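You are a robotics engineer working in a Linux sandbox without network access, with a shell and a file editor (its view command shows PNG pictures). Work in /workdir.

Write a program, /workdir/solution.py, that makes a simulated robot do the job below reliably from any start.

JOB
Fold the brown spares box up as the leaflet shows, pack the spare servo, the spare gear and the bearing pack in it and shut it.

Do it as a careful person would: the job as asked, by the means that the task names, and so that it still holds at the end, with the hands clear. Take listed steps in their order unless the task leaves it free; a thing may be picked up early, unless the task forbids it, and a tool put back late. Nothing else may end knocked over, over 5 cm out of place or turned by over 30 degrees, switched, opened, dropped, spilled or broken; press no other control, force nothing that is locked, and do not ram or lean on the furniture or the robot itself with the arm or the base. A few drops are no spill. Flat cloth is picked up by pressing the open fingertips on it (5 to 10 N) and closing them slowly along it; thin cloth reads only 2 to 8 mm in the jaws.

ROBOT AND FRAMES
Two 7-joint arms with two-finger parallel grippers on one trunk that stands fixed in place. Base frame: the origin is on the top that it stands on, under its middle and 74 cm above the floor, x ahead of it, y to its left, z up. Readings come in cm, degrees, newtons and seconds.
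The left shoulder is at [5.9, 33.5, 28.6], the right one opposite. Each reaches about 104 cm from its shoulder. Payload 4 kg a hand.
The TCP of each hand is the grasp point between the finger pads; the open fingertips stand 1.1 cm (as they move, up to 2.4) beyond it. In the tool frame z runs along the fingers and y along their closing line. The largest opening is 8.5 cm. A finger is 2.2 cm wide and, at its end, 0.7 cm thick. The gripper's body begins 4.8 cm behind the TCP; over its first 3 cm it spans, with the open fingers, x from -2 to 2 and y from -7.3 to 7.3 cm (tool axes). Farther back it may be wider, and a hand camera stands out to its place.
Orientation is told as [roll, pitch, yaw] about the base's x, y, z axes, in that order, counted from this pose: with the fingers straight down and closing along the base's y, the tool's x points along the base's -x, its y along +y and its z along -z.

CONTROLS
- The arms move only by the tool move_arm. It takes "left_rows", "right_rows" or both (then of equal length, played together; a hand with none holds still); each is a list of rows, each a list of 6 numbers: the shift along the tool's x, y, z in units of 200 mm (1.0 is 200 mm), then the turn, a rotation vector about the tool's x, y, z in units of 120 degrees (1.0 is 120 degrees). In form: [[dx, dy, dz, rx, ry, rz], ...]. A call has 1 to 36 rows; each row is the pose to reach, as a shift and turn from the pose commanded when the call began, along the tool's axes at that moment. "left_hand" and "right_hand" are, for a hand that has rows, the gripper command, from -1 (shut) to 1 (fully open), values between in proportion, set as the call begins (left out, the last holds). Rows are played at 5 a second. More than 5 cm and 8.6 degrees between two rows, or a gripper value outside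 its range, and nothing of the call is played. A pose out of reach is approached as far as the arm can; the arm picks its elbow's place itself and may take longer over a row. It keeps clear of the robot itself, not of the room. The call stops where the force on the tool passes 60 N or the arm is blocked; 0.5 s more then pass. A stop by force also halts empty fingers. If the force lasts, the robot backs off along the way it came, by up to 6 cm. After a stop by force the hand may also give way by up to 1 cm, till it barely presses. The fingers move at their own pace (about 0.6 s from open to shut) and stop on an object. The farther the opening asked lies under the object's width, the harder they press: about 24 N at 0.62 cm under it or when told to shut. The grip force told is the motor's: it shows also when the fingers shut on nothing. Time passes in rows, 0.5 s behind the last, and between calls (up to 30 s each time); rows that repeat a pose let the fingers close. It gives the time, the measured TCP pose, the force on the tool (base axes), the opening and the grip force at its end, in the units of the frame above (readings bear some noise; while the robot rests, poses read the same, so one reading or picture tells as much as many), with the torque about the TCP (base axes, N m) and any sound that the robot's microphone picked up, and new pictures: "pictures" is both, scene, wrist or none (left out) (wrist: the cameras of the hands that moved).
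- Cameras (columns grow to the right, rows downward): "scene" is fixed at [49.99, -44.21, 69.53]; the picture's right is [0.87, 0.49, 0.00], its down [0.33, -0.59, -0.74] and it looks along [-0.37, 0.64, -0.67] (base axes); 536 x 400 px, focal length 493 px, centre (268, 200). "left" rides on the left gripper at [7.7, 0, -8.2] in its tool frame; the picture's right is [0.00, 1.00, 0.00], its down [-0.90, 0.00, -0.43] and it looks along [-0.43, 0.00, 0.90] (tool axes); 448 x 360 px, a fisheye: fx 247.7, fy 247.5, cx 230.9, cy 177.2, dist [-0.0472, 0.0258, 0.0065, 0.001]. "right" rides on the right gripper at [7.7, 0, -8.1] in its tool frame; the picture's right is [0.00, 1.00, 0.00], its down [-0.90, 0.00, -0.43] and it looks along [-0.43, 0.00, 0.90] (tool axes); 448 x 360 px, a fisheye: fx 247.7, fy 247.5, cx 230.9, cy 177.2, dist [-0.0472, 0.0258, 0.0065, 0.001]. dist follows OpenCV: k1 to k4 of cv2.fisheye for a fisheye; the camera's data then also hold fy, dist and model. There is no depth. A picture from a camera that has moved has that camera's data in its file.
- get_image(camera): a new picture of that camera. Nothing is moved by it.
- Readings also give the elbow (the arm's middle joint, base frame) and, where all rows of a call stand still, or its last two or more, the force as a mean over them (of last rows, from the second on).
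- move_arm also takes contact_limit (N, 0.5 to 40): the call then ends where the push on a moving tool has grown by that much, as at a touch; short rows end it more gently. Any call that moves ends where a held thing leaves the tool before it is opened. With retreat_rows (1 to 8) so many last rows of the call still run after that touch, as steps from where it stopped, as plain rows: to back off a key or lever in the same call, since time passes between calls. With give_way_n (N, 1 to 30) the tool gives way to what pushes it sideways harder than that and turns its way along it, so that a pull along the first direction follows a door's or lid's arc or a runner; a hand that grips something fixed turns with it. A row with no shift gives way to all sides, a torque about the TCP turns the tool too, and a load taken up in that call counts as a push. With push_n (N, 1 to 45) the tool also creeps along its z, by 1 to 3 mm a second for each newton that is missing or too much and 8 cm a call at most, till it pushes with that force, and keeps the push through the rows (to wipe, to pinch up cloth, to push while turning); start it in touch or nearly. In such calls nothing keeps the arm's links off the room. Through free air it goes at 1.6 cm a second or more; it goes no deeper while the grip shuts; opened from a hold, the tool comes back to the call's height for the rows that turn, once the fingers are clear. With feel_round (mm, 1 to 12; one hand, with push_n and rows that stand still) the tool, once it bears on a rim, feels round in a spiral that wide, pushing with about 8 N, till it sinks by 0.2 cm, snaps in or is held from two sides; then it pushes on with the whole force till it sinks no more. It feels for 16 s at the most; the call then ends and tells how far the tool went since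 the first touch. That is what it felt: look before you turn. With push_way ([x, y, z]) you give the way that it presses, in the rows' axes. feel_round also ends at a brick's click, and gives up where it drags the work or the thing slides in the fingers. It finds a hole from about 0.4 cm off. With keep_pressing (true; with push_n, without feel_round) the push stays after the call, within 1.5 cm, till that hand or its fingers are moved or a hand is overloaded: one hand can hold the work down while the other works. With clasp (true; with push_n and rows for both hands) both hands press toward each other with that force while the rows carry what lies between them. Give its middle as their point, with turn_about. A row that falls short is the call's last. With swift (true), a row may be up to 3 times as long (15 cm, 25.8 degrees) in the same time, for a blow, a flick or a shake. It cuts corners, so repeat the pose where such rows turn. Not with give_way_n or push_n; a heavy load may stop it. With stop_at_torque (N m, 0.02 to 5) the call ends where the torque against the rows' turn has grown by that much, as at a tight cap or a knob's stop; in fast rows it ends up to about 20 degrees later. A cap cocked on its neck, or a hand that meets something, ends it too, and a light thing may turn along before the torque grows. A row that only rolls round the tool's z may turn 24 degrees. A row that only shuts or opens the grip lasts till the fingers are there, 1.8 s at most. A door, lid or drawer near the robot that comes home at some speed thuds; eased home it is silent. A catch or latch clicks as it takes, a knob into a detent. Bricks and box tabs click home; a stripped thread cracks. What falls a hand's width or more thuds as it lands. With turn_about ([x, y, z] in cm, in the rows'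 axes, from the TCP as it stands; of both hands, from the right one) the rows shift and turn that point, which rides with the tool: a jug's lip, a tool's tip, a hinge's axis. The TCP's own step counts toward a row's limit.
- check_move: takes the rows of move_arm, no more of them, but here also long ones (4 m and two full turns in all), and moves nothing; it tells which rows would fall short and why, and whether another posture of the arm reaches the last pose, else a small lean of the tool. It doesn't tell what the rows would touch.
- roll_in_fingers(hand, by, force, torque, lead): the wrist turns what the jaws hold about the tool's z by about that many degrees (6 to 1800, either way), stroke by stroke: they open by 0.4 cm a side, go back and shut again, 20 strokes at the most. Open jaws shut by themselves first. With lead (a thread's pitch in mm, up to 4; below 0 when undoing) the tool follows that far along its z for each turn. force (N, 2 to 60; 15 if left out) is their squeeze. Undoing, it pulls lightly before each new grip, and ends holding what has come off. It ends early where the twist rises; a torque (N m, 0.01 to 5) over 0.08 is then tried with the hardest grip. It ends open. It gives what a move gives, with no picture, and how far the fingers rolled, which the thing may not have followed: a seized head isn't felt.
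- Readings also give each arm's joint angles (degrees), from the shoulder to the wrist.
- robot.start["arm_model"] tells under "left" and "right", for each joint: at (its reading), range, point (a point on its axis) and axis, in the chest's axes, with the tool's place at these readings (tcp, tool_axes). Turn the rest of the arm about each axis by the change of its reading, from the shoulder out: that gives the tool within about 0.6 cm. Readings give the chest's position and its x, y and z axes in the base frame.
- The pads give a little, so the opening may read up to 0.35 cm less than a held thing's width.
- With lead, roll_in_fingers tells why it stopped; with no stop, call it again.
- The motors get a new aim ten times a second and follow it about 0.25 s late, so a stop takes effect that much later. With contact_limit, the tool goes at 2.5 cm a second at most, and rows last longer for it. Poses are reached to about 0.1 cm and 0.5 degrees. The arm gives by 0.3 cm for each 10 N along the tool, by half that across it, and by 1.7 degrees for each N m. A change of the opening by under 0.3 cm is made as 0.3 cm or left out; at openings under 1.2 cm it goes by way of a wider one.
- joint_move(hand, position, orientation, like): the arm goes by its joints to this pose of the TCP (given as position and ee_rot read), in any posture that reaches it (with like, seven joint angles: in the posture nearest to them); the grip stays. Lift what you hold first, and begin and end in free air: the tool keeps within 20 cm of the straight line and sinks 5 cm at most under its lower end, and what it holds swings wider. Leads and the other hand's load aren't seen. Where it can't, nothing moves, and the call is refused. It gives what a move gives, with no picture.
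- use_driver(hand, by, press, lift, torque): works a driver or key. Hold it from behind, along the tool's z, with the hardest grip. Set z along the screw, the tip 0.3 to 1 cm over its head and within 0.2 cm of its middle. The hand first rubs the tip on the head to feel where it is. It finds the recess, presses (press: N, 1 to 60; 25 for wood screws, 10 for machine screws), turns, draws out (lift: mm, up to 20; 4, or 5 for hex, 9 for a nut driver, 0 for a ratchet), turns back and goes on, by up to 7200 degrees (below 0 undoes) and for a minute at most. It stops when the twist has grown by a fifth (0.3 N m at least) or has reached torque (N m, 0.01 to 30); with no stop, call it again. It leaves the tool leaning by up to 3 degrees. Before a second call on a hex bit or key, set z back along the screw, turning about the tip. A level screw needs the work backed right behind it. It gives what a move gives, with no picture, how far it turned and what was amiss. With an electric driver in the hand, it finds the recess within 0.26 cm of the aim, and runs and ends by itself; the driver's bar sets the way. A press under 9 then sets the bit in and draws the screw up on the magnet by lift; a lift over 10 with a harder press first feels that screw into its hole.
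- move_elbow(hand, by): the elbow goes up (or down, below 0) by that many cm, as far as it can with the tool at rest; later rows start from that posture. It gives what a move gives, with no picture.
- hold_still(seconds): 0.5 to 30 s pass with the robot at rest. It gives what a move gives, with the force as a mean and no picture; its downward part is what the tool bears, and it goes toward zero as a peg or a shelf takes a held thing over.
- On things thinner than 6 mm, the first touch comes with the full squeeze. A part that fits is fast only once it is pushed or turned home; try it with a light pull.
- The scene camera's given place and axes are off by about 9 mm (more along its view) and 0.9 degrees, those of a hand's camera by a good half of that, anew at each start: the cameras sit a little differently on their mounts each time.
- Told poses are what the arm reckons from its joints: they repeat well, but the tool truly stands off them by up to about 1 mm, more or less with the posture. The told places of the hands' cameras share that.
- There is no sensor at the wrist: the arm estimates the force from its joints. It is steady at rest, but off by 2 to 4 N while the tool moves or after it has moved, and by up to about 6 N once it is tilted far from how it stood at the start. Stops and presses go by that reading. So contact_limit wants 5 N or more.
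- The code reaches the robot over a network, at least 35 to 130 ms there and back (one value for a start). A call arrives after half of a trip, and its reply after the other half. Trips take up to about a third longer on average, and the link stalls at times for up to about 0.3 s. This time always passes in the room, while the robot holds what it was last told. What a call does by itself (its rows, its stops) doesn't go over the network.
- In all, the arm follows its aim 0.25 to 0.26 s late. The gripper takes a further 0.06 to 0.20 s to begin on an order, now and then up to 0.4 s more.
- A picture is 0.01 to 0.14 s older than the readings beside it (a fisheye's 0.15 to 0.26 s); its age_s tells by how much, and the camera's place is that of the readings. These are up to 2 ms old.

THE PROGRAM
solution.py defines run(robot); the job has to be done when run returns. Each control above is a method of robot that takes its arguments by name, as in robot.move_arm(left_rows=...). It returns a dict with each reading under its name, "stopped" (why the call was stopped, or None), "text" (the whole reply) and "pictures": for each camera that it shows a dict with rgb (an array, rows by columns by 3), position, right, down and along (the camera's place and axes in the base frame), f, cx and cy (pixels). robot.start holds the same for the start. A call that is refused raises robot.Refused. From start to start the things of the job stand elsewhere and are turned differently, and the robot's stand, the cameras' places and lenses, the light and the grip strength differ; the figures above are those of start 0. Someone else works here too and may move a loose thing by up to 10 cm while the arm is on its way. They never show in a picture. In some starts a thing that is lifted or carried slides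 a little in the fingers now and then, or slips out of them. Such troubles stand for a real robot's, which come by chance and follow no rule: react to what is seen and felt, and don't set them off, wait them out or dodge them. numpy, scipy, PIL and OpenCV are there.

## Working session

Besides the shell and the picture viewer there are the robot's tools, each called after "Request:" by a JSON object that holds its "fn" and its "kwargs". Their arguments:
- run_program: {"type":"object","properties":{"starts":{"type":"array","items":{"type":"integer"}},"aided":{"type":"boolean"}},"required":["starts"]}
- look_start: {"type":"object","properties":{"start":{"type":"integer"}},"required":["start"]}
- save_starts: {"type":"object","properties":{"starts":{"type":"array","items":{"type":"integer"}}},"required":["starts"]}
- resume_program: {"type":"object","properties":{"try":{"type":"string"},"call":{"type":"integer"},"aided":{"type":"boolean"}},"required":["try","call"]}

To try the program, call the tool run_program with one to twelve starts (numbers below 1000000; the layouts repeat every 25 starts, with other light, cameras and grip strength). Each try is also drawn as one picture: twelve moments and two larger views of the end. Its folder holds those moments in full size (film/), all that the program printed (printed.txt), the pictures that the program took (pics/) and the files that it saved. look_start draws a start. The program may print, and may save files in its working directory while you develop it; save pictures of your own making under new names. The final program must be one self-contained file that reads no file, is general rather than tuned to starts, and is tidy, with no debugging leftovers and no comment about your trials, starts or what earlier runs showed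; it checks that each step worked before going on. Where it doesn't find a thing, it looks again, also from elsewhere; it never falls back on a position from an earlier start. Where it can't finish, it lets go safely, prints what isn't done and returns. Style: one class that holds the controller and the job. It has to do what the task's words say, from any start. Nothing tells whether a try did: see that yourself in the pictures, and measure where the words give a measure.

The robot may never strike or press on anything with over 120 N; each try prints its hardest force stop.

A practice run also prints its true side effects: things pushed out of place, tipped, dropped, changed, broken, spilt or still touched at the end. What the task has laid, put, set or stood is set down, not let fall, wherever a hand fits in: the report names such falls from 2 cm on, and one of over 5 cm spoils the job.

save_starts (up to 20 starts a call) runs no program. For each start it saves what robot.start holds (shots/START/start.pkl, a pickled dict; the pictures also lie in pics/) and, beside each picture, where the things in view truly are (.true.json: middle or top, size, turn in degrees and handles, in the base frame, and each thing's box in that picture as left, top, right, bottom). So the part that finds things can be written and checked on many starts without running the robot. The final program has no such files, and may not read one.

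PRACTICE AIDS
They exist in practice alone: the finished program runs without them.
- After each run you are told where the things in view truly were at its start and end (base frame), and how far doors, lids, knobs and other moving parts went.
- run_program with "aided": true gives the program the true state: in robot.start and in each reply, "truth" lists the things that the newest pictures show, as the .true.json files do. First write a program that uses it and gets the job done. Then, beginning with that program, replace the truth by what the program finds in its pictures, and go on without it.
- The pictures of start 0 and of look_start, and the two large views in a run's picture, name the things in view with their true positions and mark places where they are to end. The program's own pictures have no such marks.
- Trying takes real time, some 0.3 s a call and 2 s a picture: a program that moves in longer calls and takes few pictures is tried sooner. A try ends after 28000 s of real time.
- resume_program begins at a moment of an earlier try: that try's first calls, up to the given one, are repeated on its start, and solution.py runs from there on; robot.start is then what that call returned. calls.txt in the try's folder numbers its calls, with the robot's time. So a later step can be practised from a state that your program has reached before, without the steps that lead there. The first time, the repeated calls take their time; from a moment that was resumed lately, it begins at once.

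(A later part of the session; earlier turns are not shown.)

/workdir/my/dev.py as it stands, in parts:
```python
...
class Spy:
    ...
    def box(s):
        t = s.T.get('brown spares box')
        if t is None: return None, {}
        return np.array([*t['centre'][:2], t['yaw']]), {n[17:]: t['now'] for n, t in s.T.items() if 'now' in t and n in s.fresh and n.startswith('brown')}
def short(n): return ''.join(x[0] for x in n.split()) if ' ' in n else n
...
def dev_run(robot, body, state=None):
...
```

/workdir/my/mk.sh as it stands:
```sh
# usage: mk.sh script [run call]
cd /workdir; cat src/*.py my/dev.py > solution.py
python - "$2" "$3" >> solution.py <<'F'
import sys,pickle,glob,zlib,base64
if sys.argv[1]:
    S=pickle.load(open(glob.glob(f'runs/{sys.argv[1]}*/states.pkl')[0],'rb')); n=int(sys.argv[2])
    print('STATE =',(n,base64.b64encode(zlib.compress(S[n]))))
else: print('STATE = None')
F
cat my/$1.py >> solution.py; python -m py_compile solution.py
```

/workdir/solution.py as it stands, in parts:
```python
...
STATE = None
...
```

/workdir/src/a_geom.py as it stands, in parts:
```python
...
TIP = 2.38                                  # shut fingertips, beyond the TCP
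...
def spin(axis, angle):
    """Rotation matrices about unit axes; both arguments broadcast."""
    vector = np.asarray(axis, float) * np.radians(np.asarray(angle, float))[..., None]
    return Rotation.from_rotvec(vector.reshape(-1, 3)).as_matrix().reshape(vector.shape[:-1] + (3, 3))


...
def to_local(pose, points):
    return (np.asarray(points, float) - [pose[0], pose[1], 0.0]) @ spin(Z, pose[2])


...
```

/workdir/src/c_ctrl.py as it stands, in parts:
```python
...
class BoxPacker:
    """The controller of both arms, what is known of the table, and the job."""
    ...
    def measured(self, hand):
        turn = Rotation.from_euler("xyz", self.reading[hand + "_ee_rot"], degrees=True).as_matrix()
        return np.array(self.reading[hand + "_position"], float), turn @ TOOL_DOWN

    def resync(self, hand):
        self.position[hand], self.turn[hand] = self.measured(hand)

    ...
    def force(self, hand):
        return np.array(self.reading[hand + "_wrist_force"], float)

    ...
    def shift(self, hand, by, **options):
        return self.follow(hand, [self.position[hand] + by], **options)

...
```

```bash
cd /workdir; cat src/e_see.py; cat my/dev.py; cat my/jt.py my/jv.py
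```

```text
    # ----------------------------------------------------------------------------------- seeing
    def robot_balls(self):
        return [np.concatenate(part) for part in zip(post_balls(), *map(self.standing_balls, HANDS))]

    def shoot(self, cameras=CAMERAS):
        """Pictures with the arms at rest, each with where the robot's parts were."""
        self.wait(0.5)
        return [(camera, self.robot.get_image(camera=camera)["pictures"][camera], self.robot_balls()) for camera in cameras]

    def views_of(self, shots):
        return [make_view(camera, picture, self.gains[camera], self.mounts[camera], balls) for camera, picture, balls in shots]

    def peek(self, hand, spot, height, earlier):
        """Take a hand's camera over a spot, turned unlike the earlier times, which it adds to."""
        stroke = view_stroke(height)
        pose = np.array([spot[0], spot[1], 0.0])
        places, turns = self.placed(pose, stroke, slice(None))
        cost = self.reach_costs(hand, pose, stroke)[0] + shortfall(self.loose_gap(hand_balls(places[:, 0], turns[:, 0])), 4.0, 2.0)
        for turn in earlier:
            cost += 6.0 * np.maximum(turns[:, 0, :, 0] @ turn[:, 0], 0.0)
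        best = np.argmin(cost)
        if cost[best] == np.inf:
            return []
        self.go(hand, places[best, 0], turns[best, 0])
        earlier.append(turns[best, 0])
        return self.shoot([hand])

    def lookouts(self, spot):
        """Pictures from one high place after another, those near a spot first."""
        spots = GROUND[::22, ::22].reshape(-1, 3)
        spots = spots[inside(self.table, spots) > 0]
        for place in spots[np.argsort(np.linalg.norm(spots[:, :2] - spot[:2], axis=-1))]:
            for hand in sorted(HANDS, key=lambda hand: abs(np.linalg.norm(place - SHOULDER[hand]) - 50.0)):
                shots = self.peek(hand, place, 30.0, [])
                if shots:
                    yield shots
                    break

    def survey(self):
        """Find the table, the leaflet, the blank and the items from high up."""
        shots = [(camera, picture, self.robot_balls()) for camera, picture in self.robot.start["pictures"].items()]
        perches = {}
        for hand in HANDS:
            offset = (self.position[hand] - SHOULDER[hand]) * [1, 1, 0]
            perches[hand] = SHOULDER[hand] * [1, 1, 0] + np.clip(np.linalg.norm(offset), 32.0, 40.0) * unit(offset) + 44.0 * Z
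            self.follow(hand, [self.position[hand] + 6.0 * Z, perches[hand]])
        shots += self.shoot(HANDS)
        for twist in (0.0, 50.0, -50.0):
            for hand, perch in perches.items():
                self.settle_posture(hand, perch, tool_turn(azimuth_of(perch - SHOULDER[hand]) + twist))
            shots += self.shoot()
            self.gains = {camera: colour_gains([picture for name, picture, _ in shots if name == camera]) for camera in CAMERAS}
            views = self.views_of(shots)
            self.table = find_table(views)
            if self.table is not None:
                break
        else:
            raise Unfinished("the table was not seen")
        walls = find_walls(views, self.table)
        self.room = room_distances(find_leaflet(views, self.table, walls), walls)
        fit = locate_box(views, self.table, {})
        more = self.lookouts(fit.pose)
        while not is_sound(fit):
            views += self.views_of(next(more, None) or self.give_up("the blank was not found"))
            fit = locate_box(views, self.table, {})
        self.calibrate(views, fit.pose)
        self.see_items(views)
        for name in ITEMS:
            if name not in self.items:
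                self.seek_item(name)

    @staticmethod
    def give_up(reason):
        raise Unfinished(reason)

    def calibrate(self, views, pose):
        """Fit the flat blank together with the errors of the cameras' mounts."""
        fit = fit_box(views, pose, {}, {}, tune=True)
        self.pose = fit.pose
        self.mounts.update({view.camera: view.mount for view in views})

    def study_blank(self):
        """Look at the flat blank closely from several sides, to know both hand cameras well."""
        shots = []
        for hand in HANDS:
            earlier = []
            for spot, height in (((0, -8, 0), 16.0), ((0, 14, 0), 18.0), ((0, 2, 0), 22.0)):
                shots += self.peek(hand, to_world(self.pose, spot), height, earlier)
        shots += self.shoot(["scene"])
        self.calibrate(self.views_of(shots), self.pose)

    def see_items(self, views):
        """Note the items that the views show.  Returns their names."""
        seen = []
        for name in ITEMS:
            found = find_item(views, name, self.table)
            if found:
                pose, doubt = found
                old = self.items.get(name)
                if old is None or doubt < 0.25 or np.linalg.norm(pose[:2] - old[:2]) > 1.0 + 3.0 * doubt:
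                    near = 0.0 if old is None else old[2]
                    pose[2] = 0.0 if name == "spare gear" else near + wrap(2 * (pose[2] - near)) / 2
                    self.items[name] = pose
                seen.append(name)
        return seen

    def seek_item(self, name):
        """Look for an item from other places."""
        for shots in self.lookouts(self.items.get(name, np.zeros(3))):
            if name in self.see_items(self.views_of(shots)):
                return
        raise Unfinished(f"the {name} was not found")

    def look(self, outcome=None):
        """Bring the box's pose up to date and, after a step, the creases that it was to change."""
        guesses = [{**self.angles, **outcome}, self.angles] if outcome else [self.angles]
        free = dict.fromkeys(outcome or (), 12.0)
        views, more = self.views_of(self.shoot()), self.lookouts(self.pose)
        for attempt in range(5):
            fit = max((fit_box(views, self.pose, angles, free) for angles in guesses), key=merit)
            if not is_sound(fit):
                fit = max((locate_box(views, self.table, angles, free, self.pose) for angles in guesses), key=merit)
            if is_sound(fit):
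                self.pose, self.angles = fit.pose, fit.angles
                self.see_items(views)
                return
            views = views[-3:] + self.views_of(next(more, []))
        raise Unfinished("the box was lost from sight")


# ---- dev only
import pickle, time, base64, zlib, traceback
np.set_printoptions(suppress=True, linewidth=200, precision=1)
USE_TRUTH = False
REC = []
class Spy:
    def __init__(s, robot):
        s._r = robot; s.start = robot.start; s.Refused = robot.Refused; s.n = 0; s.T = {}; s.fresh = set(); s.note(robot.start)
    def note(s, o):
        for t in o.get('truth', []): s.T[t['name']] = t; s.fresh.add(t['name'])
    def __getattr__(s, k):
        f = getattr(s._r, k)
        def g(**a):
            s.n += 1; o = f(**a); s.note(o); t = o.get('text', '')
            for l in t.split('\n'):
                if 'heard' in l: print('   ', s.n, l[:100])
                if 'out of reach' in l: print('   ', s.n, 'SHORT', l[:200])
            st = o.get('stopped')
            if st and 'as was asked' not in st: print('   ', s.n, 'STOP', st[:150])
            return o
        return g
    def box(s):
        t = s.T.get('brown spares box')
        if t is None: return None, {}
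        return np.array([*t['centre'][:2], t['yaw']]), {n[17:]: t['now'] for n, t in s.T.items() if 'now' in t and n in s.fresh and n.startswith('brown')}
def short(n): return ''.join(x[0] for x in n.split()) if ' ' in n else n
def wrapm(name, fn):
    old = getattr(BoxPacker, name); setattr(BoxPacker, name, lambda s, *a, **k: fn(old, s, *a, **k))
def _shoot(old, s, *a, **k):
    s.robot.fresh = set(); out = old(s, *a, **k); s.shots = out; return out
wrapm('shoot', _shoot)
def _look(old, s, outcome=None):
    prior = (s.pose.copy(), dict(s.angles)); err = None
    if USE_TRUTH:
        V = s.views_of(s.shoot()); G = [{**s.angles, **outcome}, s.angles] if outcome else [s.angles]
        fit = max((fit_box(V, s.pose, a, dict.fromkeys(outcome or (), 12.0)) for a in G), key=merit); s.pose, s.angles = fit.pose, fit.angles; s.see_items(V)
        info = f'f{sum(fit.found.values())} m{sum(fit.missing.values())}'
    else:
        old(s, outcome); info = ''
    p, A = s.robot.box()
    if p is not None:
        REC.append(dict(shots=[(c, {**q, 'rgb': cv2.imencode('.jpg', q['rgb'], [1, 97])[1]}, b) for c, q, b in s.shots], prior=prior, outcome=outcome, truth=(p, A), gains=s.gains, mounts=dict(s.mounts), table=s.table,
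                        items={n: s.robot.T.get(n) for n in ITEMS}, n=s.robot.n))
        d = wrap(s.pose - p)
        if outcome or np.abs(d) @ [1, 1, .2] > 0.5:
            print('  look', s.robot.n, p, 'err', d.round(2).tolist(), info, {short(k): (round(float(s.angles.get(k, 0))), round(v)) for k, v in A.items() if k in (outcome or ()) or abs(v - s.angles.get(k, 0)) > 6}, s.robot.T['brown spares box']['tilt'] or '')
        if USE_TRUTH:
            s.pose = np.array([*p[:2], p[2] + np.clip(d[2], -.5, .5)]); s.angles = {**s.angles, **A}
    elif outcome: print('  look', s.robot.n, s.pose, {short(k): round(float(s.angles.get(k, 0))) for k in outcome})
wrapm('look', _look)
def _plan(old, s):
    t = time.time(); old(s); o = ''; last = None
    for p in s.plan:
        if last is None or (p.pose != last).any(): o += f' | {p.pose.round()}'
        last = p.pose; o += f" {short(p.name)}:{p.cost:.0f}"
    print('plan', s.pose.round(), f'{time.time() - t:.0f}s', o)
wrapm('make_plan', _plan)
def _tow(old, s, goal):
    a = s.pose; old(s, goal); print('  tow', s.robot.n, a.round(), '->', s.pose, 'goal', goal.round())
wrapm('tow', _tow)
def _carry(old, s, name, *a):
    p = s.items[name]; r = old(s, name, *a); t = s.robot.T.get(name)
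    print('  carry', s.robot.n, name, p.round(), '->', s.items[name], r, t and (t['centre'], t['tilt'])); return r
wrapm('carry', _carry)
KEYS = ('gains', 'mounts', 'table', 'pose', 'angles', 'items', 'packed', 'done', 'plan')
STATES = {}
def keep(s):
    STATES[s.robot.n + getattr(s, 'n0', 0)] = pickle.dumps(({k: getattr(s, k) for k in KEYS}, ROOM, s.position, s.turn))
def _fold(old, s, attempt):
    keep(s); print(f'== {s.robot.n + getattr(s, "n0", 0)} {s.plan[0].name} t={s.reading["t"]:.0f}'); return old(s, attempt)
wrapm('fold_next', _fold)
def _pack(old, s, name):
    keep(s); print(f'== {s.robot.n + getattr(s, "n0", 0)} pack {name}'); return old(s, name)
wrapm('pack', _pack)
def _over(old, s, hand, seconds):
    old(s, hand, seconds)
    if VERBOSE: print('  top', hand, s.force(hand), 'j3', s.posture(hand)[1])
wrapm('overbend', _over)
VERBOSE = False
ROOM = None; _rd = room_distances
def room_distances(*a):
    global ROOM
    ROOM = a; return _rd(*a)
def dev_run(robot, body, state=None):
    global ROOM
    b = BoxPacker(Spy(robot)); t0 = time.time()
    if state:
        b.n0, blob = state; d, ROOM, b.position, b.turn = pickle.loads(zlib.decompress(base64.b64decode(blob))); b.__dict__.update(d); b.room = _rd(*ROOM)
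    try: body(b); print('FINISHED')
    except Unfinished as e: print('UNFINISHED', e, b.robot.n); print(''.join(traceback.format_tb(e.__traceback__)[-3:])[-600:])
    finally:
        print(f't={b.reading["t"]:.0f} calls={b.robot.n} real={time.time() - t0:.0f}')
        pickle.dump(REC, open('rec.pkl', 'wb')); pickle.dump(STATES, open('states.pkl', 'wb'))
USE_TRUTH = True; VERBOSE = True
def run(robot): dev_run(robot, BoxPacker.do_steps if STATE else BoxPacker.do_job, STATE)
def run(robot): dev_run(robot, BoxPacker.do_steps if STATE else BoxPacker.do_job, STATE)
```

```bash
cd /workdir; cat src/b_vision.py
```

```text
# --------------------------------------------------------------------------------------- vision
def chroma(rgb):
    """Brightness, and the shares of red over green and of green over blue."""
    light = rgb.sum(-1) + 20.0
    return light, (rgb[..., 0] - rgb[..., 1]) / light, (rgb[..., 1] - rgb[..., 2]) / light


def colour_gains(pictures):
    """The gains that take a camera's colour cast out, judged by the teal table top."""
    rgb = np.concatenate([picture["rgb"].reshape(-1, 3) for picture in pictures]).astype(float)
    light, warm, yellow = chroma(rgb)
    teal = (warm < -0.07) & (yellow > -0.03) & (yellow < 0.08) & (light > 120)
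    if teal.sum() < 2000:
        return np.ones(3)
    gains = TABLE_COLOUR / np.median(rgb[teal], 0)
    return (gains / gains[1]) ** [0.5, 1.0, 1.0]


def make_view(camera, picture, gains, mount, robot_balls):
    """A picture with its camera's data and its pixels sorted by colour, without the robot's own parts."""
    rgb = cv2.GaussianBlur((picture["rgb"] * gains).astype(np.float32), (0, 0), 0.7)
    view = SimpleNamespace(
        camera=camera, mount=mount, redness=rgb[..., 0] - rgb[..., 1], size=np.array(rgb.shape[1::-1]),
        position=np.array(picture["position"], float), axes=np.array([picture[k] for k in ("right", "down", "along")]),
        focal=np.array([picture["f"], picture.get("fy", picture["f"])]), centre=np.array([picture["cx"], picture["cy"]]),
        dist=np.array(picture["dist"]) if picture.get("model") == "fisheye" else None)
    hidden = np.zeros(rgb.shape[:2], np.uint8)
    for centre, radius in zip(*robot_balls):
        sight = centre - view.position
        if sight @ view.axes[2] > 0.3 * np.linalg.norm(sight) and np.linalg.norm(sight) > 1.5 * radius:
            across = unit(np.cross(sight, view.axes[0]))
            rim = centre + 1.1 * radius * spin(unit(sight), np.arange(0.0, 360.0, 30.0)) @ across
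            cv2.fillConvexPoly(hidden, np.clip(project(view, rim), -2e3, 2e3).astype(np.int32), 1)
    view.hidden = hidden > 0
    light, warm, yellow = chroma(rgb)
    colours = {"card": (warm > 0.03) & (warm < 0.17) & (yellow > 0.06) & (yellow < 0.19) & (light > 90),
               "paper": (warm > -0.02) & (warm < 0.12) & (yellow > 0.0) & (yellow < 0.18) & (light > 200)}
    view.colours = {name: mask & ~view.hidden for name, mask in colours.items()}
    view.colours.update({"table": (warm < -0.04) & (yellow > -0.01) & (yellow < 0.07) & (light > 70),
                         "spare servo": (yellow < -0.03) & (warm < 0.01) & (light > 130),
                         "spare gear": (warm > 0.2) & (yellow < 0.12) & (light > 70),
                         "bearing pack": (yellow > 0.21) & (warm > 0.02) & (warm < 0.25) & (light > 110)})
    view.shade = np.log(light)
    return view


def camera_frame(view):
    """The camera's place and axes, with the error of its mount taken out."""
    return view.position + view.mount[:3] @ view.axes, Rotation.from_rotvec(view.mount[3:], degrees=True).as_matrix() @ view.axes


def lens_stretch(dist, angle):
    return 1.0 + angle ** 2 * np.polyval(dist[::-1], angle ** 2)


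def project(view, points):
    position, axes = camera_frame(view)
    local = (points - position) @ axes.T
    if view.dist is None:
        scale = 1.0 / np.maximum(local[..., 2], 1e-3)
    else:
        radius = np.maximum(np.hypot(local[..., 0], local[..., 1]), 1e-9)
        angle = np.minimum(np.arctan2(radius, local[..., 2]), 1.4)
        scale = angle * lens_stretch(view.dist, angle) / radius
    return view.centre + view.focal * local[..., :2] * scale[..., None]


def unproject(view, pixels, height):
    """Where the rays of pixels meet a level plane; far away if they do not."""
    position, axes = camera_frame(view)
    flat = (pixels - view.centre) / view.focal
    depth = np.ones(flat.shape[:-1])
    if view.dist is not None:
        angle = radius = np.maximum(np.linalg.norm(flat, axis=-1), 1e-9)
        for _ in range(5):
            angle = radius / lens_stretch(view.dist, angle)
        depth = radius / np.tan(angle)
    rays = np.concatenate([flat, depth[..., None]], -1) @ axes
    return position + rays * ((height - position[2]) / np.minimum(rays[..., 2], -1e-3))[..., None]


def sample(image, pixels):
    """An image's values at pixels; zero outside it."""
    pixels = np.clip(pixels, -9.0, 9e3)
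    return map_coordinates(image.astype(np.float32), [pixels[..., 1], pixels[..., 0]], order=1)


def inside(polygon, points):
    """How far points lie inside a convex, anticlockwise polygon."""
    along = unit(np.roll(polygon, -1, 0) - polygon)
    offset = points[..., None, :2] - polygon
    return (along[:, 0] * offset[..., 1] - along[:, 1] * offset[..., 0]).min(-1)


def find_table(views):
    """The corners of the table top, anticlockwise."""
    bare = np.zeros(GROUND.shape[:2], np.uint8)
    for view in views:
        seen = cv2.erode(view.colours["table"].astype(np.uint8), np.ones((3, 3), np.uint8))
        near = np.linalg.norm(GROUND - view.position, axis=-1) < 2.5 * view.position[2]
        bare |= (sample(seen, project(view, GROUND)) > 0.9) & near
    count, labels, stats, _ = cv2.connectedComponentsWithStats(cv2.morphologyEx(bare, cv2.MORPH_OPEN, np.ones((5, 5), np.uint8)))
    large = [n for n in range(1, count) if stats[n, cv2.CC_STAT_AREA] > 200]
    if not large:
        return None
    corners = cv2.boxPoints(cv2.minAreaRect(GROUND[np.isin(labels, large)][:, :2].astype(np.float32))).astype(float)
    return corners if inside(corners, corners.mean(0)) > 0 else corners[::-1]


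def over_table(view, table):
    """The pixels that would show the table if nothing stood on it."""
    return inside(table, unproject(view, np.stack(np.meshgrid(*map(np.arange, view.size)), -1), 0.0)) > 1.0


def search(views, evidence, points, weights, allowed, yaws):
    """Slide a set of weighted points over the table.  Returns poses that the evidence favours, best first."""
    rows, columns = np.nonzero(allowed)
    low, high = np.array([rows.min(), columns.min()]), np.array([rows.max(), columns.max()]) + 1
    reach = int(np.linalg.norm(points[:, :2], axis=1).max()) + 2
    ground = GROUND[0, 0] + np.stack(np.meshgrid(*[np.arange(a - reach, b + reach) for a, b in zip(low, high)], [0.0],
                                                 indexing="ij"), -1)[:, :, 0]
    levels = np.round(points[:, 2])
    maps = {}
    for z in np.unique(levels):
        votes = np.array([sample(image, project(view, ground + z * Z)) for view, image in zip(views, evidence)])
        maps[z] = votes.sum(0) / ((np.abs(votes) > 0.2).sum(0, dtype=np.float32) + 0.5)
    barred = np.where(allowed[low[0]:high[0], low[1]:high[1]], 0.0, -np.inf).astype(np.float32)
    peaks = []
    for yaw in yaws:
        score = barred.copy()
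        for (i, j), z, weight in zip(np.round(points @ spin(Z, yaw).T)[:, :2].astype(int) + reach, levels, weights):
            score += np.float32(weight) * maps[z][i:i + score.shape[0], j:j + score.shape[1]]
        cell = np.unravel_index(np.argmax(score), score.shape)
        peaks.append((score[cell], np.array([*GROUND[tuple(low + cell)][:2], yaw])))
    poses = []
    for _, pose in sorted(peaks, key=lambda peak: -peak[0]):
        if all(abs(wrap(pose[2] - other[2])) > 20 for other in poses):
            poses.append(pose)
    return poses


def find_walls(views, table):
    """The table's sides that run along a white wall: a point and the inward normal of each."""
    walls = []
    for a, b in zip(table, np.roll(table, -1, 0)):
        inward = np.cross(Z, unit(np.append(b - a, 0.0)))
        points = np.linspace([*a, 0.0], [*b, 0.0], 30) - 4.0 * inward + np.array([1.0, 4.0, 7.0])[:, None, None] * Z
        white, seen = 0.0, 1.0
        for view in (view for view in views if view.camera in HANDS):
            pixels = project(view, points)
            white += sample(view.colours["paper"] & ~view.colours["card"], pixels).sum()
            seen += sample(~view.hidden, pixels).sum()
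        if white > 0.45 * seen:
            walls.append((np.append(a, 0.0), inward))
    return walls


def find_leaflet(views, table, walls):
    """The easel's pose, with its back to a wall: its face must show paper, and the table must show round it."""
    face = [(x, EASEL_SLOPE * z - 9.65, z) for x in np.linspace(-20, 20, 9) for z in (1, 4, 10, 18, 25)]
    beside = [(x, EASEL_SLOPE * z - 9.65, z) for x in (-22.5, 22.5) for z in (1, 4, 10, 18)]
    before = [(x, -11.0, 0) for x in np.linspace(-20, 20, 9)]
    evidence = []
    for view in views:
        white = (view.colours["paper"] & ~view.colours["card"]).astype(np.uint8)
        printed = cv2.morphologyEx(white, cv2.MORPH_CLOSE, np.ones((25, 25), np.uint8)) & view.colours["card"]
        evidence.append((white | printed) * (0.5 + 0.5 * over_table(view, table)) - view.colours["table"] * 4.0)
    weights = [1.0] * len(face) + [-0.25] * len(beside + before)
    yaws = [yaw for yaw in range(-180, 180, 2) if not walls or any(heading(yaw - 90.0) @ inward > 0.75 for _, inward in walls)]
    return search(views, evidence, np.array(face + beside + before), weights, inside(table, GROUND) > 8, yaws)[0]


def outline_points(spacing):
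    """Points round every panel of the flat blank: name -> (points, outward directions)."""
    found = {}
    for name, (_, _, _, outline) in PANELS.items():
        corners = np.array([[x, y, 0.0] for x, y in outline])
        sense = np.sign(cv2.contourArea(corners[:, :2].astype(np.float32), oriented=True))
        points, outward = [], []
        for a, b in zip(corners, np.roll(corners, -1, 0)):
            length = np.linalg.norm(b - a)
            for t in np.linspace(0.5, length - 0.5, int(length / spacing) + 1) / length if length > 1.5 else ():
                points.append(a + t * (b - a)), outward.append(sense * np.cross(unit(b - a), Z))
        found[name] = (np.array(points), np.array(outward))
    return found


RIM = outline_points(0.8)
RIM_PANEL = np.concatenate([[n] * len(points) for n, (points, _) in enumerate(RIM.values())])
RIM_POINT, RIM_OUTWARD = (np.concatenate(part) for part in zip(*RIM.values()))


def folded(pose, angles, panels, points):
    """Points of the flat blank, each on the panel of that number, in the base frame."""
    rotations, shifts = (np.array(part) for part in zip(*fold(angles).values()))
    return to_world(pose, np.einsum("nij,...nj->...ni", rotations[panels], points) + shifts[panels])


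def box_rim(angles):
    """Points round all the panels, in the box frame."""
    return folded((0, 0, 0), angles, RIM_PANEL[::3], RIM_POINT[::3])


def search_box(views, table, angles, near=None):
    """The box's likeliest poses, anywhere on the table or within some way of a pose."""
    within, beyond = (folded((0, 0, 0), angles, RIM_PANEL, RIM_POINT + step * RIM_OUTWARD)[::2] for step in (-0.7, 1.5))
    beyond = beyond[(beyond[:, 2] < 1.0) & (cdist(beyond[:, :2], within[:, :2]).min(1) > 2.0)]
    beyond = beyond[(np.abs(beyond[:, 0]) > 10.0) | (np.abs(beyond[:, 1]) > 8.0)]
    evidence = [(view.colours["card"] & over_table(view, table)) - 1.5 * view.colours["table"] for view in views]
    allowed, yaws = inside(table, GROUND) > 2, np.arange(-180.0, 180.0, 4.0)
    if near is not None:
        allowed &= np.linalg.norm(GROUND[..., :2] - near[:2], axis=-1) < 16
        yaws = near[2] + np.arange(-45.0, 46.0, 3.0)
    return search(views, evidence, np.concatenate([within, beyond]), [1.0] * len(within) + [-1.0] * len(beyond), allowed, yaws)


def silhouette(view, pose, angles):
    """The box's edges that this view shows against the background: panels, flat points, pixels, normals."""
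    faces = np.array([0.0, CARD])[:, None, None] * Z
    edge, within, ahead = (project(view, folded(pose, angles, RIM_PANEL, RIM_POINT + step + faces))
                           for step in (0.0, -0.3 * RIM_OUTWARD, 0.1 * np.cross(Z, RIM_OUTWARD)))
    normals = unit((ahead - edge)[0, :, ::-1] * [1, -1])
    normals *= np.sign(((edge - within)[0] * normals).sum(-1))[:, None]
    upper = ((edge[1] - edge[0]) * normals).sum(-1) > 0
    pixels = np.where(upper[:, None], edge[1], edge[0])
    mask = np.zeros(view.size[::-1], np.uint8)
    for n, (_, _, _, outline) in enumerate(PANELS.values()):
        corners = np.array([[x, y, CARD / 2] for x, y in outline])
        loop = np.linspace(corners, np.roll(corners, -1, 0), 6, axis=1).reshape(-1, 3)
        loop = project(view, folded(pose, angles, np.full(len(loop), n), loop))
        cv2.fillPoly(mask, [np.round(np.clip(loop, -2e3, 2e3) * 8).astype(np.int32)], 1, shift=3)
    covered = sample(mask, pixels + np.array([2.0, 3.5, 5.0])[:, None, None] * normals).max(0) > 0.5
    keep = ~covered & (pixels > 4).all(-1) & (pixels < view.size - 5).all(-1)
    return RIM_PANEL[keep], (RIM_POINT + upper[:, None] * CARD * Z)[keep], pixels[keep], normals[keep]


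def match_edges(view, pose, angles, reach):
    """Look along each silhouette normal, within reach cm, for the step from card to table.

    Returns the edges for which one was found, with the pixels found, and how many edges are
    at odds with the picture: they have the table on both sides or nowhere near.
    """
    panels, points, pixels, normals = silhouette(view, pose, angles)
    scale = view.focal[0] / np.linalg.norm(folded(pose, angles, panels, points) - view.position, axis=-1)
    span = np.maximum(reach * scale, 2.0)
    steps = np.arange(-np.ceil(span.max(initial=2.0)) - 4, np.ceil(span.max(initial=2.0)) + 4.1, 0.5)
    line = pixels[:, None] + steps[:, None] * normals[:, None]
    redness, card, table = (sample(image, line) for image in (view.redness, view.colours["card"], view.colours["table"]))
    slope = np.roll(redness, 2, 1) - np.roll(redness, -2, 1)
    valid = (np.roll(card, 6, 1) > 0.5) & (np.roll(table, -6, 1) > 0.5) & (np.abs(steps) <= span[:, None])
    valid &= (slope >= np.roll(slope, 1, 1)) & (slope >= np.roll(slope, -1, 1)) & (slope > 6)
    at = np.argmin(np.where(valid, np.abs(steps), 1e3), axis=1)
    found, rows = valid.any(1), np.arange(len(at))
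    before, peak, after = (slope[rows, (at + k) % len(steps)] for k in (-1, 0, 1))
    offset = steps[at] + 0.25 * (before - after) / np.minimum(before - 2 * peak + after, -1e-6)
    middle = len(steps) // 2
    missing = ~found & (table[:, middle - 8:middle - 3].min(1) > 0.5)
    return (panels[found], points[found], (pixels + offset[:, None] * normals)[found], normals[found]), panels[missing]


def fit_box(views, pose, angles, free, reaches=(1.5, 0.8, 0.4, 0.3), tune=False):
    """Fit the box's pose and its free creases (name -> how far each may be off) to the views' edges.

    With tune, the errors of the cameras' mounts are fitted too, and left in the views.
    """
    cameras = sorted({view.camera for view in views}) if tune else []
    start = np.concatenate([pose, [angles.get(name, 0.0) for name in free], np.zeros(6 * len(cameras))])
    leeway = np.concatenate([[5.0, 5.0, 15.0], list(free.values()), *(MOUNT_ERROR[camera] for camera in cameras)])

    def unpack(values):
        for view in views if tune else ():
            view.mount = values[3 + len(free):].reshape(-1, 6)[cameras.index(view.camera)]
        return values[:3], {**angles, **dict(zip(free, values[3:]))}

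    def errors(values):
        state = unpack(values)
        edges = [((project(view, folded(*state, panels, points)) - pixels) * normals).sum(-1)
                 for view, ((panels, points, pixels, normals), _) in zip(views, matches)]
        return np.concatenate([*edges, 2.0 * (values - start) / leeway])

    values = start
    for reach in reaches:
        matches = [match_edges(view, *unpack(values), reach) for view in views]
        result = least_squares(errors, values, loss="soft_l1", f_scale=max(0.7, 3.0 * reach), x_scale=leeway, max_nfev=8)
        values = result.x
    pose, angles = unpack(values)
    doubt = 2.0 * np.sqrt(np.diag(np.linalg.inv(result.jac.T @ result.jac)))
    found = np.bincount(np.concatenate([edges[0] for edges, _ in matches]), minlength=len(PANELS))
    missing = np.bincount(np.concatenate([panels for _, panels in matches]), minlength=len(PANELS))
    return SimpleNamespace(pose=pose, angles=angles, found=dict(zip(PANELS, found)), missing=dict(zip(PANELS, missing)),
                           doubt=dict(zip(["x", "y", "yaw", *free], doubt)), error=np.median(np.abs(result.fun)))


def merit(fit):
    return sum(fit.found.values()) - 2 * sum(fit.missing.values())


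def is_sound(fit):
    found, missing = sum(fit.found.values()), sum(fit.missing.values())
    return found > 60 and missing < 0.15 * found and max(fit.doubt["x"], fit.doubt["y"]) < 0.3


def locate_box(views, table, angles, free=(), near=None):
    """Search for the box, and fit the likeliest of its poses."""
    fits = (fit_box(views, pose, angles, {}, reaches=(1.5, 0.8)) for pose in search_box(views, table, angles, near)[:3])
    return fit_box(views, max(fits, key=merit).pose, angles, dict(free))


def item_corners(name):
    """The corners of the coloured part of an item."""
    length, width, heights = ITEMS[name].patch
    if name == "spare gear":
        ring = heading(np.arange(0.0, 360.0, 15.0)) * length / 2
    else:
        ring = np.array([[x * length / 2, y * width / 2, 0.0] for x in (-1, 1) for y in (-1, 1)])
    return np.concatenate([ring + z * Z for z in heights])


def find_item(views, name, table):
    """An item's pose from the view that shows it best, and how good that is in cm; None if none does."""
    directions, corners = heading(np.arange(0.0, 360.0, 15.0))[:, :2], item_corners(name)
    length, width, heights = ITEMS[name].patch
    best = None
    for view in views:
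        mask = cv2.morphologyEx(view.colours[name].astype(np.uint8), cv2.MORPH_CLOSE, np.ones((3, 3), np.uint8))
        for contour in cv2.findContours(mask, cv2.RETR_EXTERNAL, cv2.CHAIN_APPROX_NONE)[0]:
            pixels = contour[:, 0].astype(float)
            top = unproject(view, pixels, heights[-1])
            area = cv2.contourArea(cv2.convexHull(top[:, :2].astype(np.float32))) / (length * width)
            cut = pixels.min() < 1 or (pixels > view.size - 2).any() or sample(view.hidden, pixels).mean() > 0.2
            if cut or not 0.4 < area < 3.0 or inside(table, top.mean(0)) < -1:
                continue
            extent = (pixels @ directions.T).max(0)
            scale = view.focal[0] / np.linalg.norm(top.mean(0) - view.position)

            def errors(values):
                return np.append((project(view, to_world(values[:3], corners)) @ directions.T).max(0) + values[3] - extent, values[3])

            result = min((least_squares(errors, [*top.mean(0)[:2], yaw, 0.0], x_scale=[1, 1, 20, 1], max_nfev=15)
                          for yaw in (0, 60, 120)), key=lambda r: r.cost)
            misfit = np.sqrt(np.mean(result.fun ** 2))
            doubt = (misfit + (1.5 if view.camera == "scene" else 0.8)) / scale
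            if misfit < 0.7 + 0.12 * scale and (best is None or doubt < best[1]):
                best = (result.x[:3], doubt)
    return best
```

```bash
cd /workdir; ls runs/057_start22 runs/057_start22/film; cat runs/057_start22/printed.txt | cut -c1-260; sed -n 365,395p runs/057_start22/calls.txt | cut -c1-220
```

```text
runs/057_start22:
calls.txt
film
film.png
pics
printed.txt
rec.pkl
solution.py
states.pkl

runs/057_start22/film:
00_0s.png
01_80s.png
02_128s.png
03_201s.png
04_290s.png
05_411s.png
06_527s.png
07_602s.png
08_652s.png
09_735s.png
10_796s.png
11_862s.png
plan [ 25. -21.  12.] 32s  | [31. -3. 12.] rs:1 ls:2 rbe:1 rfe:0 lfe:4 lbe:2 iw:3 fw:2 wt:6 rlw:2 lf:6 llw:4 bw:5 | [ 25.  -0. -63.] lid:1
  carry 30 bearing pack [26. 18. 58.] -> [  2.1  14.  119.5] True ([2.0, 14.0, 1.1], 0)
  tow 48 [ 25. -21.  12.] -> [29.7 -9.4 11.9] goal [31. -3. 12.]
  tow 65 [30. -9. 12.] -> [31.7 -3.1 11.2] goal [31. -3. 12.]
== 98 right side t=204
  top right [ 4.4 -2.2  7.3] j3 -29.1
  look 126 [31.7 -3.2 11. ] err [-0.05, -0.1, 0.09] f318 m4 {'rs': (75, 83)} 
== 126 left side t=262
  top left [-3.6 -1.7  5.9] j3 -2.5
  look 153 [31.8 -3.1 11. ] err [0.1, -0.23, -0.52] f354 m7 {'ls': (82, 82)} 
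== 153 right back ear t=316
  top left [-2.3  2.5  1. ] j3 -6.0
  look 177 [31.8 -3.1 11. ] err [-0.05, 0.05, -0.26] f291 m17 {'rbe': (93, 90)} 
== 177 right front ear t=364
  top right [ 0.2 -1.4 -1.3] j3 -29.7
  look 203 [31.9 -3.1 11. ] err [-0.04, -0.09, -0.49] f254 m0 {'rfe': (-2, 91)} 
== 203 left front ear t=411
    217 STOP stopped in row 20 (right hand): the arm was blocked (hand on something outside); the commanded pose is now the measured one
  top right [-2.4 -5.4  3.4] j3 -25.8
  look 227 [33.5 -3.2 18. ] err [-0.04, -0.07, -0.0] f250 m3 {'lfe': (80, 13)} 
== 227 left front ear t=454
  tow 245 [34. -3. 18.] -> [31.4 -3.4 12.1] goal [31. -3. 12.]
    259 STOP stopped in row 20 (right hand): the arm was blocked (hand on something outside); the commanded pose is now the measured one
  top right [-1.4 -4.7  0.5] j3 -24.5
  look 269 [31.2 -2.3 10. ] err [-0.07, -0.13, -0.03] f340 m4 {'lfe': (35, 35)} 1
== 269 left front ear t=522
  top right [ 0.2 -1.8 -1. ] j3 -23.5
  look 293 [31.2 -2.3 10. ] err [-0.13, -0.09, -0.43] f322 m7 {'lfe': (90, 91)} 1
== 293 left back ear t=562
  top right [ 0.3 -1.3 -1.4] j3 -35.5
  look 319 [31.2 -2.4 10. ] err [-0.08, 0.01, -0.56] f352 m6 {'lbe': (93, 90)} 1
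== 319 inner wall t=608
  top right [ 2.1 -5.4  0.7] j3 -29.0
  look 344 [31.2 -2.3 10. ] err [0.0, -0.17, -0.67] f247 m4 {'iw': (67, 67)} 1
== 344 front wall t=643
  look 371 [31.3 -2.4 10. ] err [-0.04, -0.03, -0.6] f294 m3 {'iw': (32, 34), 'fw': (51, 50)} 
== 371 wall top t=682
    386 STOP stopped in row 21 (right hand): the force on the tool passed its limit at 61 N (the readings are from after the stop); the commanded pose is now the m
  look 396 [32.4 -8.6 12. ] err [-0.66, 3.52, -0.1] f95 m68 {'iw': (90, 68), 'rfe': (90, 88), 'wt': (90, 14), 'fw': (86, 52), 'rs': (86, 84), 'lfe': (90, 88), 'ls': (82, 83)} 
== 396 wall top t=720
  tow 414 [32. -9. 12.] -> [31.4 -3.5 11.8] goal [31. -3. 12.]
  look 439 [31.7 -3.6 12. ] err [-0.04, -0.03, -0.18] f180 m0 {'iw': (90, 54), 'rfe': (90, 88), 'wt': (91, 7), 'fw': (91, 19), 'rs': (75, 83), 'lfe': (87, 88), 'ls': (84, 82)} 
== 439 wall top t=790
  look 464 [31.8 -3.7 12. ] err [0.06, -0.09, 0.42] f210 m0 {'iw': (53, 54), 'rfe': (88, 88), 'wt': (8, 6), 'fw': (20, 20), 'rs': (78, 83), 'lfe': (88, 88), 'ls': (83, 82)} 
== 464 wall top t=826
  look 489 [32.  -3.9 13. ] err [0.03, -0.05, -0.3] f192 m0 {'iw': (54, 54), 'rfe': (88, 88), 'wt': (5, 6), 'fw': (14, 13), 'rs': (77, 83), 'lfe': (88, 88), 'ls': (84, 82)} 
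UNFINISHED the wall top did not stay folded 489
  File "solution.py", line 1795, in dev_run
    try: body(b); print('FINISHED')
         ~~~~^^^
  File "solution.py", line 1687, in do_job
    self.do_steps()
    ~~~~~~~~~~~~~^^
  File "solution.py", line 1702, in do_steps
    raise Unfinished(f"the {name} did not stay folded")

t=862 calls=489 real=458
365 678.3 s move_arm
366 679.8 s move_arm
367 680.8 s move_arm
368 681.8 s hold_still
369 681.9 s get_image
370 681.9 s get_image
371 682.0 s get_image
372 683.4 s move_arm
373 684.1 s move_arm
374 688.3 s move_arm
375 689.0 s move_arm
376 690.1 s hold_still
377 690.1 s get_image
378 690.2 s get_image
379 690.2 s get_image
380 691.3 s move_arm
381 692.0 s move_arm
382 693.0 s move_arm
383 695.3 s move_arm
384 697.4 s move_arm
385 701.4 s move_arm
386 706.1 s move_arm
387 713.5 s move_arm
388 714.8 s move_arm
389 715.5 s move_arm
390 716.7 s move_arm
391 718.0 s move_arm
392 719.0 s move_arm
393 720.1 s hold_still
394 720.1 s get_image
395 720.2 s get_image
```

View /workdir/runs/057_start22/film.png

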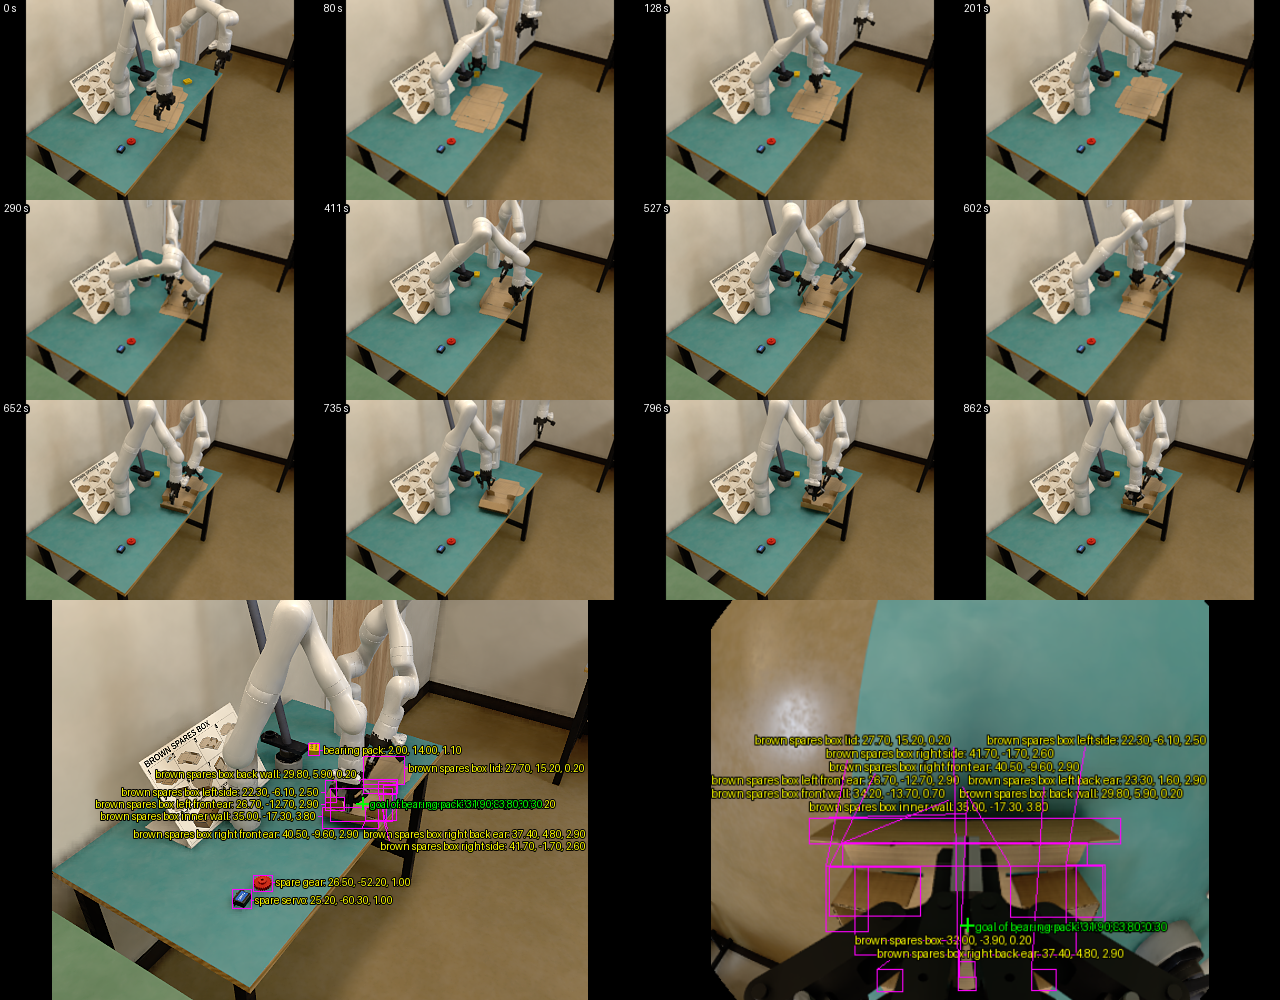

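```bash
cd /workdir; ls runs | tr '\n' ' '; echo; cut -c1-230 runs/031*/printed.txt | head -70; tail -60 runs/031*/solution.py | cut -c1-200
```

```text
002_start1 004_start6 005_start22 006_start22 007_start22 008_start22 009_start22 010_start22 011_start22 012_start22 013_start22 014_start22 015_start22 016_start22 017_start22 018_start22 019_start22 020_start22 021_start22 022_start22 023_start22 024_start22 025_start22 026_start22 027_start22 028_start22 029_start22 030_start22 031_start22 032_start22 033_start22 034_start22 035_start22 036_start22 037_start22 038_start22 039_start22 040_start22 041_start22 042_start22 043_start22 044_start22 045_start22 046_start22 047_start22 048_start22 049_start22 050_start22 051_start22 052_start22 053_start0 053_start1 053_start10 053_start11 053_start2 053_start3 053_start4 053_start5 053_start6 053_start7 053_start8 053_start9 054_start14 054_start16 054_start22 054_start23 055_start22 056_start22 057_start22 
 TRUE [26.8 -9.7  8. ] 0 {'front wall': 90.5, 'inner wall': 120.0, 'left back ear': 80.5, 'left side': 87.9, 'right back ear': 81.6, 'right front ear': 89.9, 'right side': 87.9, 'wall top': 59.4}
 right t 385.7 box [ 0.63 -5.8   3.98] lag [0. 0. 0.] F [ 1.2 31.   4.9] op 0.0 j3 -0.8 dq 1
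0 right t 388.6 box [ 0.68 -6.55  3.97] lag [-0.05 -0.06 -0.29] F [ 2.1 32.8 14.1] op 0.0 j3 -0.6 dq 1
 TRUE [ 27.  -10.4   8. ] 0 {'wall top': 60.2}
1 right t 389.9 box [ 0.58 -5.84  3.95] lag [-0.06 -0.04 -0.57] F [ 0.6 32.7 21.1] op 0.0 j3 -0.5 dq 1
 TRUE [ 27.  -10.4   8. ] 0 {'inner wall': 117.5, 'wall top': 62.1}
2 right t 391.2 box [ 0.55 -5.84  3.94] lag [-0.02 -0.04 -0.86] F [ 0.3 32.3 25.9] op 0.0 j3 -0.4 dq 1
 TRUE [ 27.  -10.4   8. ] 0 {'inner wall': 114.5, 'wall top': 65.3}
3 right t 392.4 box [ 0.59 -5.87  3.84] lag [-0.06 -0.01 -1.06] F [-0.9 31.9 32.7] op 0.0 j3 -0.3 dq 0
 TRUE [ 27.  -10.4   8. ] 0 {'inner wall': 108.9, 'wall top': 71.2}
SOUND ['heard: click, click']
4 right t 393.7 box [ 0.56 -5.86  3.73] lag [-0.03 -0.03 -1.25] F [-1.7 31.4 35.3] op 0.0 j3 -0.1 dq 0
 TRUE [ 27.  -10.4   8. ] 0 {'inner wall': 99.5, 'wall top': 81.0}
5 right t 395.0 box [ 0.57 -5.87  3.68] lag [-0.04 -0.02 -1.5 ] F [-3.  31.1 43.5] op 0.0 j3 0.0 dq 0
 TRUE [ 27.  -10.4   8. ] 0 {'inner wall': 96.6, 'wall top': 83.9}
 TRUE [ 27.  -10.4   8. ] 0 {'inner wall': 89.9, 'wall top': 90.7}
STOP right stopped in row 5 (right hand): the force on the tool passed its limit at 60 N (the readings are from after the stop); the commanded pose is now the measured one
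released TRUE [ 26.9 -10.4   8. ] 0 {'inner wall': 86.2, 'wall top': 93.0}
        t=self.reading['text']
        snd=[l for l in t.split('\n') if any(w in l for w in('sound','hear','click','thud','crack'))]
        if snd: print('SOUND',snd)
        st=self.reading['stopped']
        if st and 'as was asked' not in st: print('STOP',hand,st[:160])
        if 'out of reach' in t: print('SHORT',[l[:200] for l in t.split('\n') if 'reach' in l])
    def rd(s,h,tag=''):
        o=s.reading; q,j3=s.posture(h); qq=arm_joints(h,*s.measured(h))
        print(tag,h,'t',o['t'],'box',np.round(to_local(s.pose,o[h+'_position']),2),'lag',np.round((s.position[h]-o[h+'_position'])@spin(Z,s.pose[2]),2),'F',np.round(s.force(h)@spin(Z,s.pose[2]),1),'op
    def truth(s,tag='',cams=('scene','left','right')):
        seen={}
        for c in cams:
            for t in s.robot.get_image(camera=c).get('truth',[]):
                n=t['name']
                if 'now' in t: seen[n[17:]]=t['now']
                if n=='brown spares box': s.pose=np.array([*t['centre'][:2],t['yaw']]); s.tilt=t['tilt']
                if n=='box leaflet': s.leaflet=np.array([*t['centre'][:2],t['yaw']])
                if n in('spare servo','spare gear','bearing pack'): s.items[n]=np.array([*t['centre'][:2],t['yaw']])
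        ch={k:v for k,v in sorted(seen.items()) if abs(v-s.angles.get(k,0))>0.8}
        s.angles.update(seen)
        print(tag,'TRUE',s.pose,s.tilt,ch)
    def two(s,work,spots,force=30):
        hold=hold_stroke(work.states[1::max(1,len(work.states)//5)]+work.states[-1:],spots)
        c,h,i,k=s.assign(s.pose,work,hold)
        if h is None: raise Unfinished('no plan')
        print('plan',round(c,1),h,np.round(work.turns[i][:,0],2),np.round(work.turns[i][:,2],2),'hold',np.round(hold.places[k,-1],1),np.round(hold.turns[k][:,0],2),np.round(hold.turns[k][:,2],2))
        places,turn=s.placed(hold,k)
        if s.free_gap(OTHER[h],places[[0,-1]],turn,0).min()<3 and ball_gap(arm_balls(OTHER[h],places[[0,-1]],turn),s.standing_balls(h)).min()<4: s.park(h)
        s.take_hold(OTHER[h],hold,k,force); s.rd(OTHER[h],'hold')
        return (h,*s.placed(work,i))
    def do_ear(s,name,top=140,wait=10):
        h,P,R=s.two(ear_stroke(s.angles,name,top),STRIP)
        s.travel(h,P[0],R,opening=0); s.follow(h,P[1:]); s.rd(h,name); s.truth(cams=('scene',h))
        s.wait(wait); s.follow(h,P[:6:-1]); s.shift(h,6*Z); s.lift_off(OTHER[h]); s.truth('done')
    def carry(s,h,side,y,cam,to):
        R=tool_turn(s.pose[2]+cam); p=to_world(s.pose,[side*9.9,y,4.0])
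        s.travel(h,p+6*Z,R,opening=4); s.follow(h,[p]); s.grip(h,0); s.rd(h,'grip')
        s.follow(h,[to_world(to,[side*9.9,y,4.0])],tool_turn(to[2]+cam),step=1.5); s.grip(h,4); s.shift(h,7*Z); s.truth('carried')
    def do_crease(s,name,hinge,L,top,wait,spots,show=()):
        h,P,R=s.two(crease_stroke(s.angles,name,hinge,L,top),spots,35)
        u=spin(Z,s.pose[2])@PANELS[name][2]
        s.travel(h,P[0],R,opening=0); s.follow(h,[P[1]+0.5*Z]); s.touch(h,-1.2*Z); z=s.position[h][2]
        s.touch(h,-1.6*u,step=0.1); s.rd(h,'edge')
        d=u*((s.position[h]-P[1])@u+0.8)+Z*(z-P[1][2]); print('corr',np.round(d,2)); P=P+d
        a=2
        for t in show:
            s.follow(h,P[a:3+t//5]); a=3+t//5; s.rd(h,t); s.truth(cams=('scene',h))
        s.follow(h,P[a:]); s.rd(h,top); s.truth(cams=('scene',h))
        return h,P,u
FLOOR=[(x,y) for x in(-5,0,5) for y in(-4,0,4)]
LID=[(x,y) for x in(-4,0,4) for y in(15,19,23)]
STRIP=[(x,y) for x in(-4,4) for y in(-15,-4,3,15,22)]
def run(robot):
    b=BoxPacker(robot); b.truth(); h='right'
    u=spin(Z,b.pose[2]); b.rd(h)
    b.shift(h,u@[0,-0.8,0],step=0.2)
    for i in range(7):
        b.shift(h,u@[0,0,-0.3],step=0.1); b.rd(h,i); b.truth(cams=('scene',h))
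        if np.linalg.norm(b.force(h))>48: break
    b.wait(3); b.truth(cams=('scene',h)); b.resync(h); b.shift(h,u@[0,3,0],step=0.5); b.shift(h,8*Z); b.truth('released')
```

```bash
cd /workdir; cat >> my/dev.py <<'E'
def rd(s, h, tag='', cams=()):
    u = spin(Z, s.pose[2]); p, R = s.measured(h); s.robot.fresh = set()
    for c in cams: s.robot.get_image(camera=c)
    q, A = s.robot.box(); o = ''
    if cams:
        o = f"box {to_local(s.pose, [*q[:2], 0])[:2].round(1).tolist()} " + str({short(k): round(v) for k, v in A.items() if abs(v - s.seen.get(k, -9)) > 1.5 and (k in s.seen or abs(v) > 2)}).replace("'", '')
        s.seen.update({k: v for k, v in A.items() if abs(v - s.seen.get(k, -9)) > 1.5})
    print(tag, 'tip', to_local(s.pose, p + TIP * R[:, 2]).round(2).tolist(), 'lag', ((s.position[h] - p) @ u).round(2).tolist(), 'F', s.force(h) @ u, o)
BoxPacker.seen = {}
E
cat > my/x1.py <<'E'
def body(b):
    h = 'right'; u = spin(Z, b.pose[2]); C = ('scene', h)
    b.resync(h); b.resync('left')
    print((u.T @ b.turn[h]).round(2).tolist()); rd(b, 'left', 'hold'); rd(b, h, 'start', C)
    for i in range(8):
        b.shift(h, u @ [0, -0.2, 0], step=0.1); rd(b, h, i, C)
        if (b.force(h) @ u)[1] > 22: break
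    for i in range(8):
        b.shift(h, u @ [0, 0, -0.25], step=0.1); rd(b, h, i, C)
        if np.linalg.norm(b.force(h)) > 48: break
def run(robot): dev_run(robot, body, STATE)
E
sh my/mk.sh x1 057 371; cat my/last.sh
```

```text
cd /workdir; date; cat $(ls -d runs/* | tail -1)/printed.txt | cut -c1-${1:-220}
```

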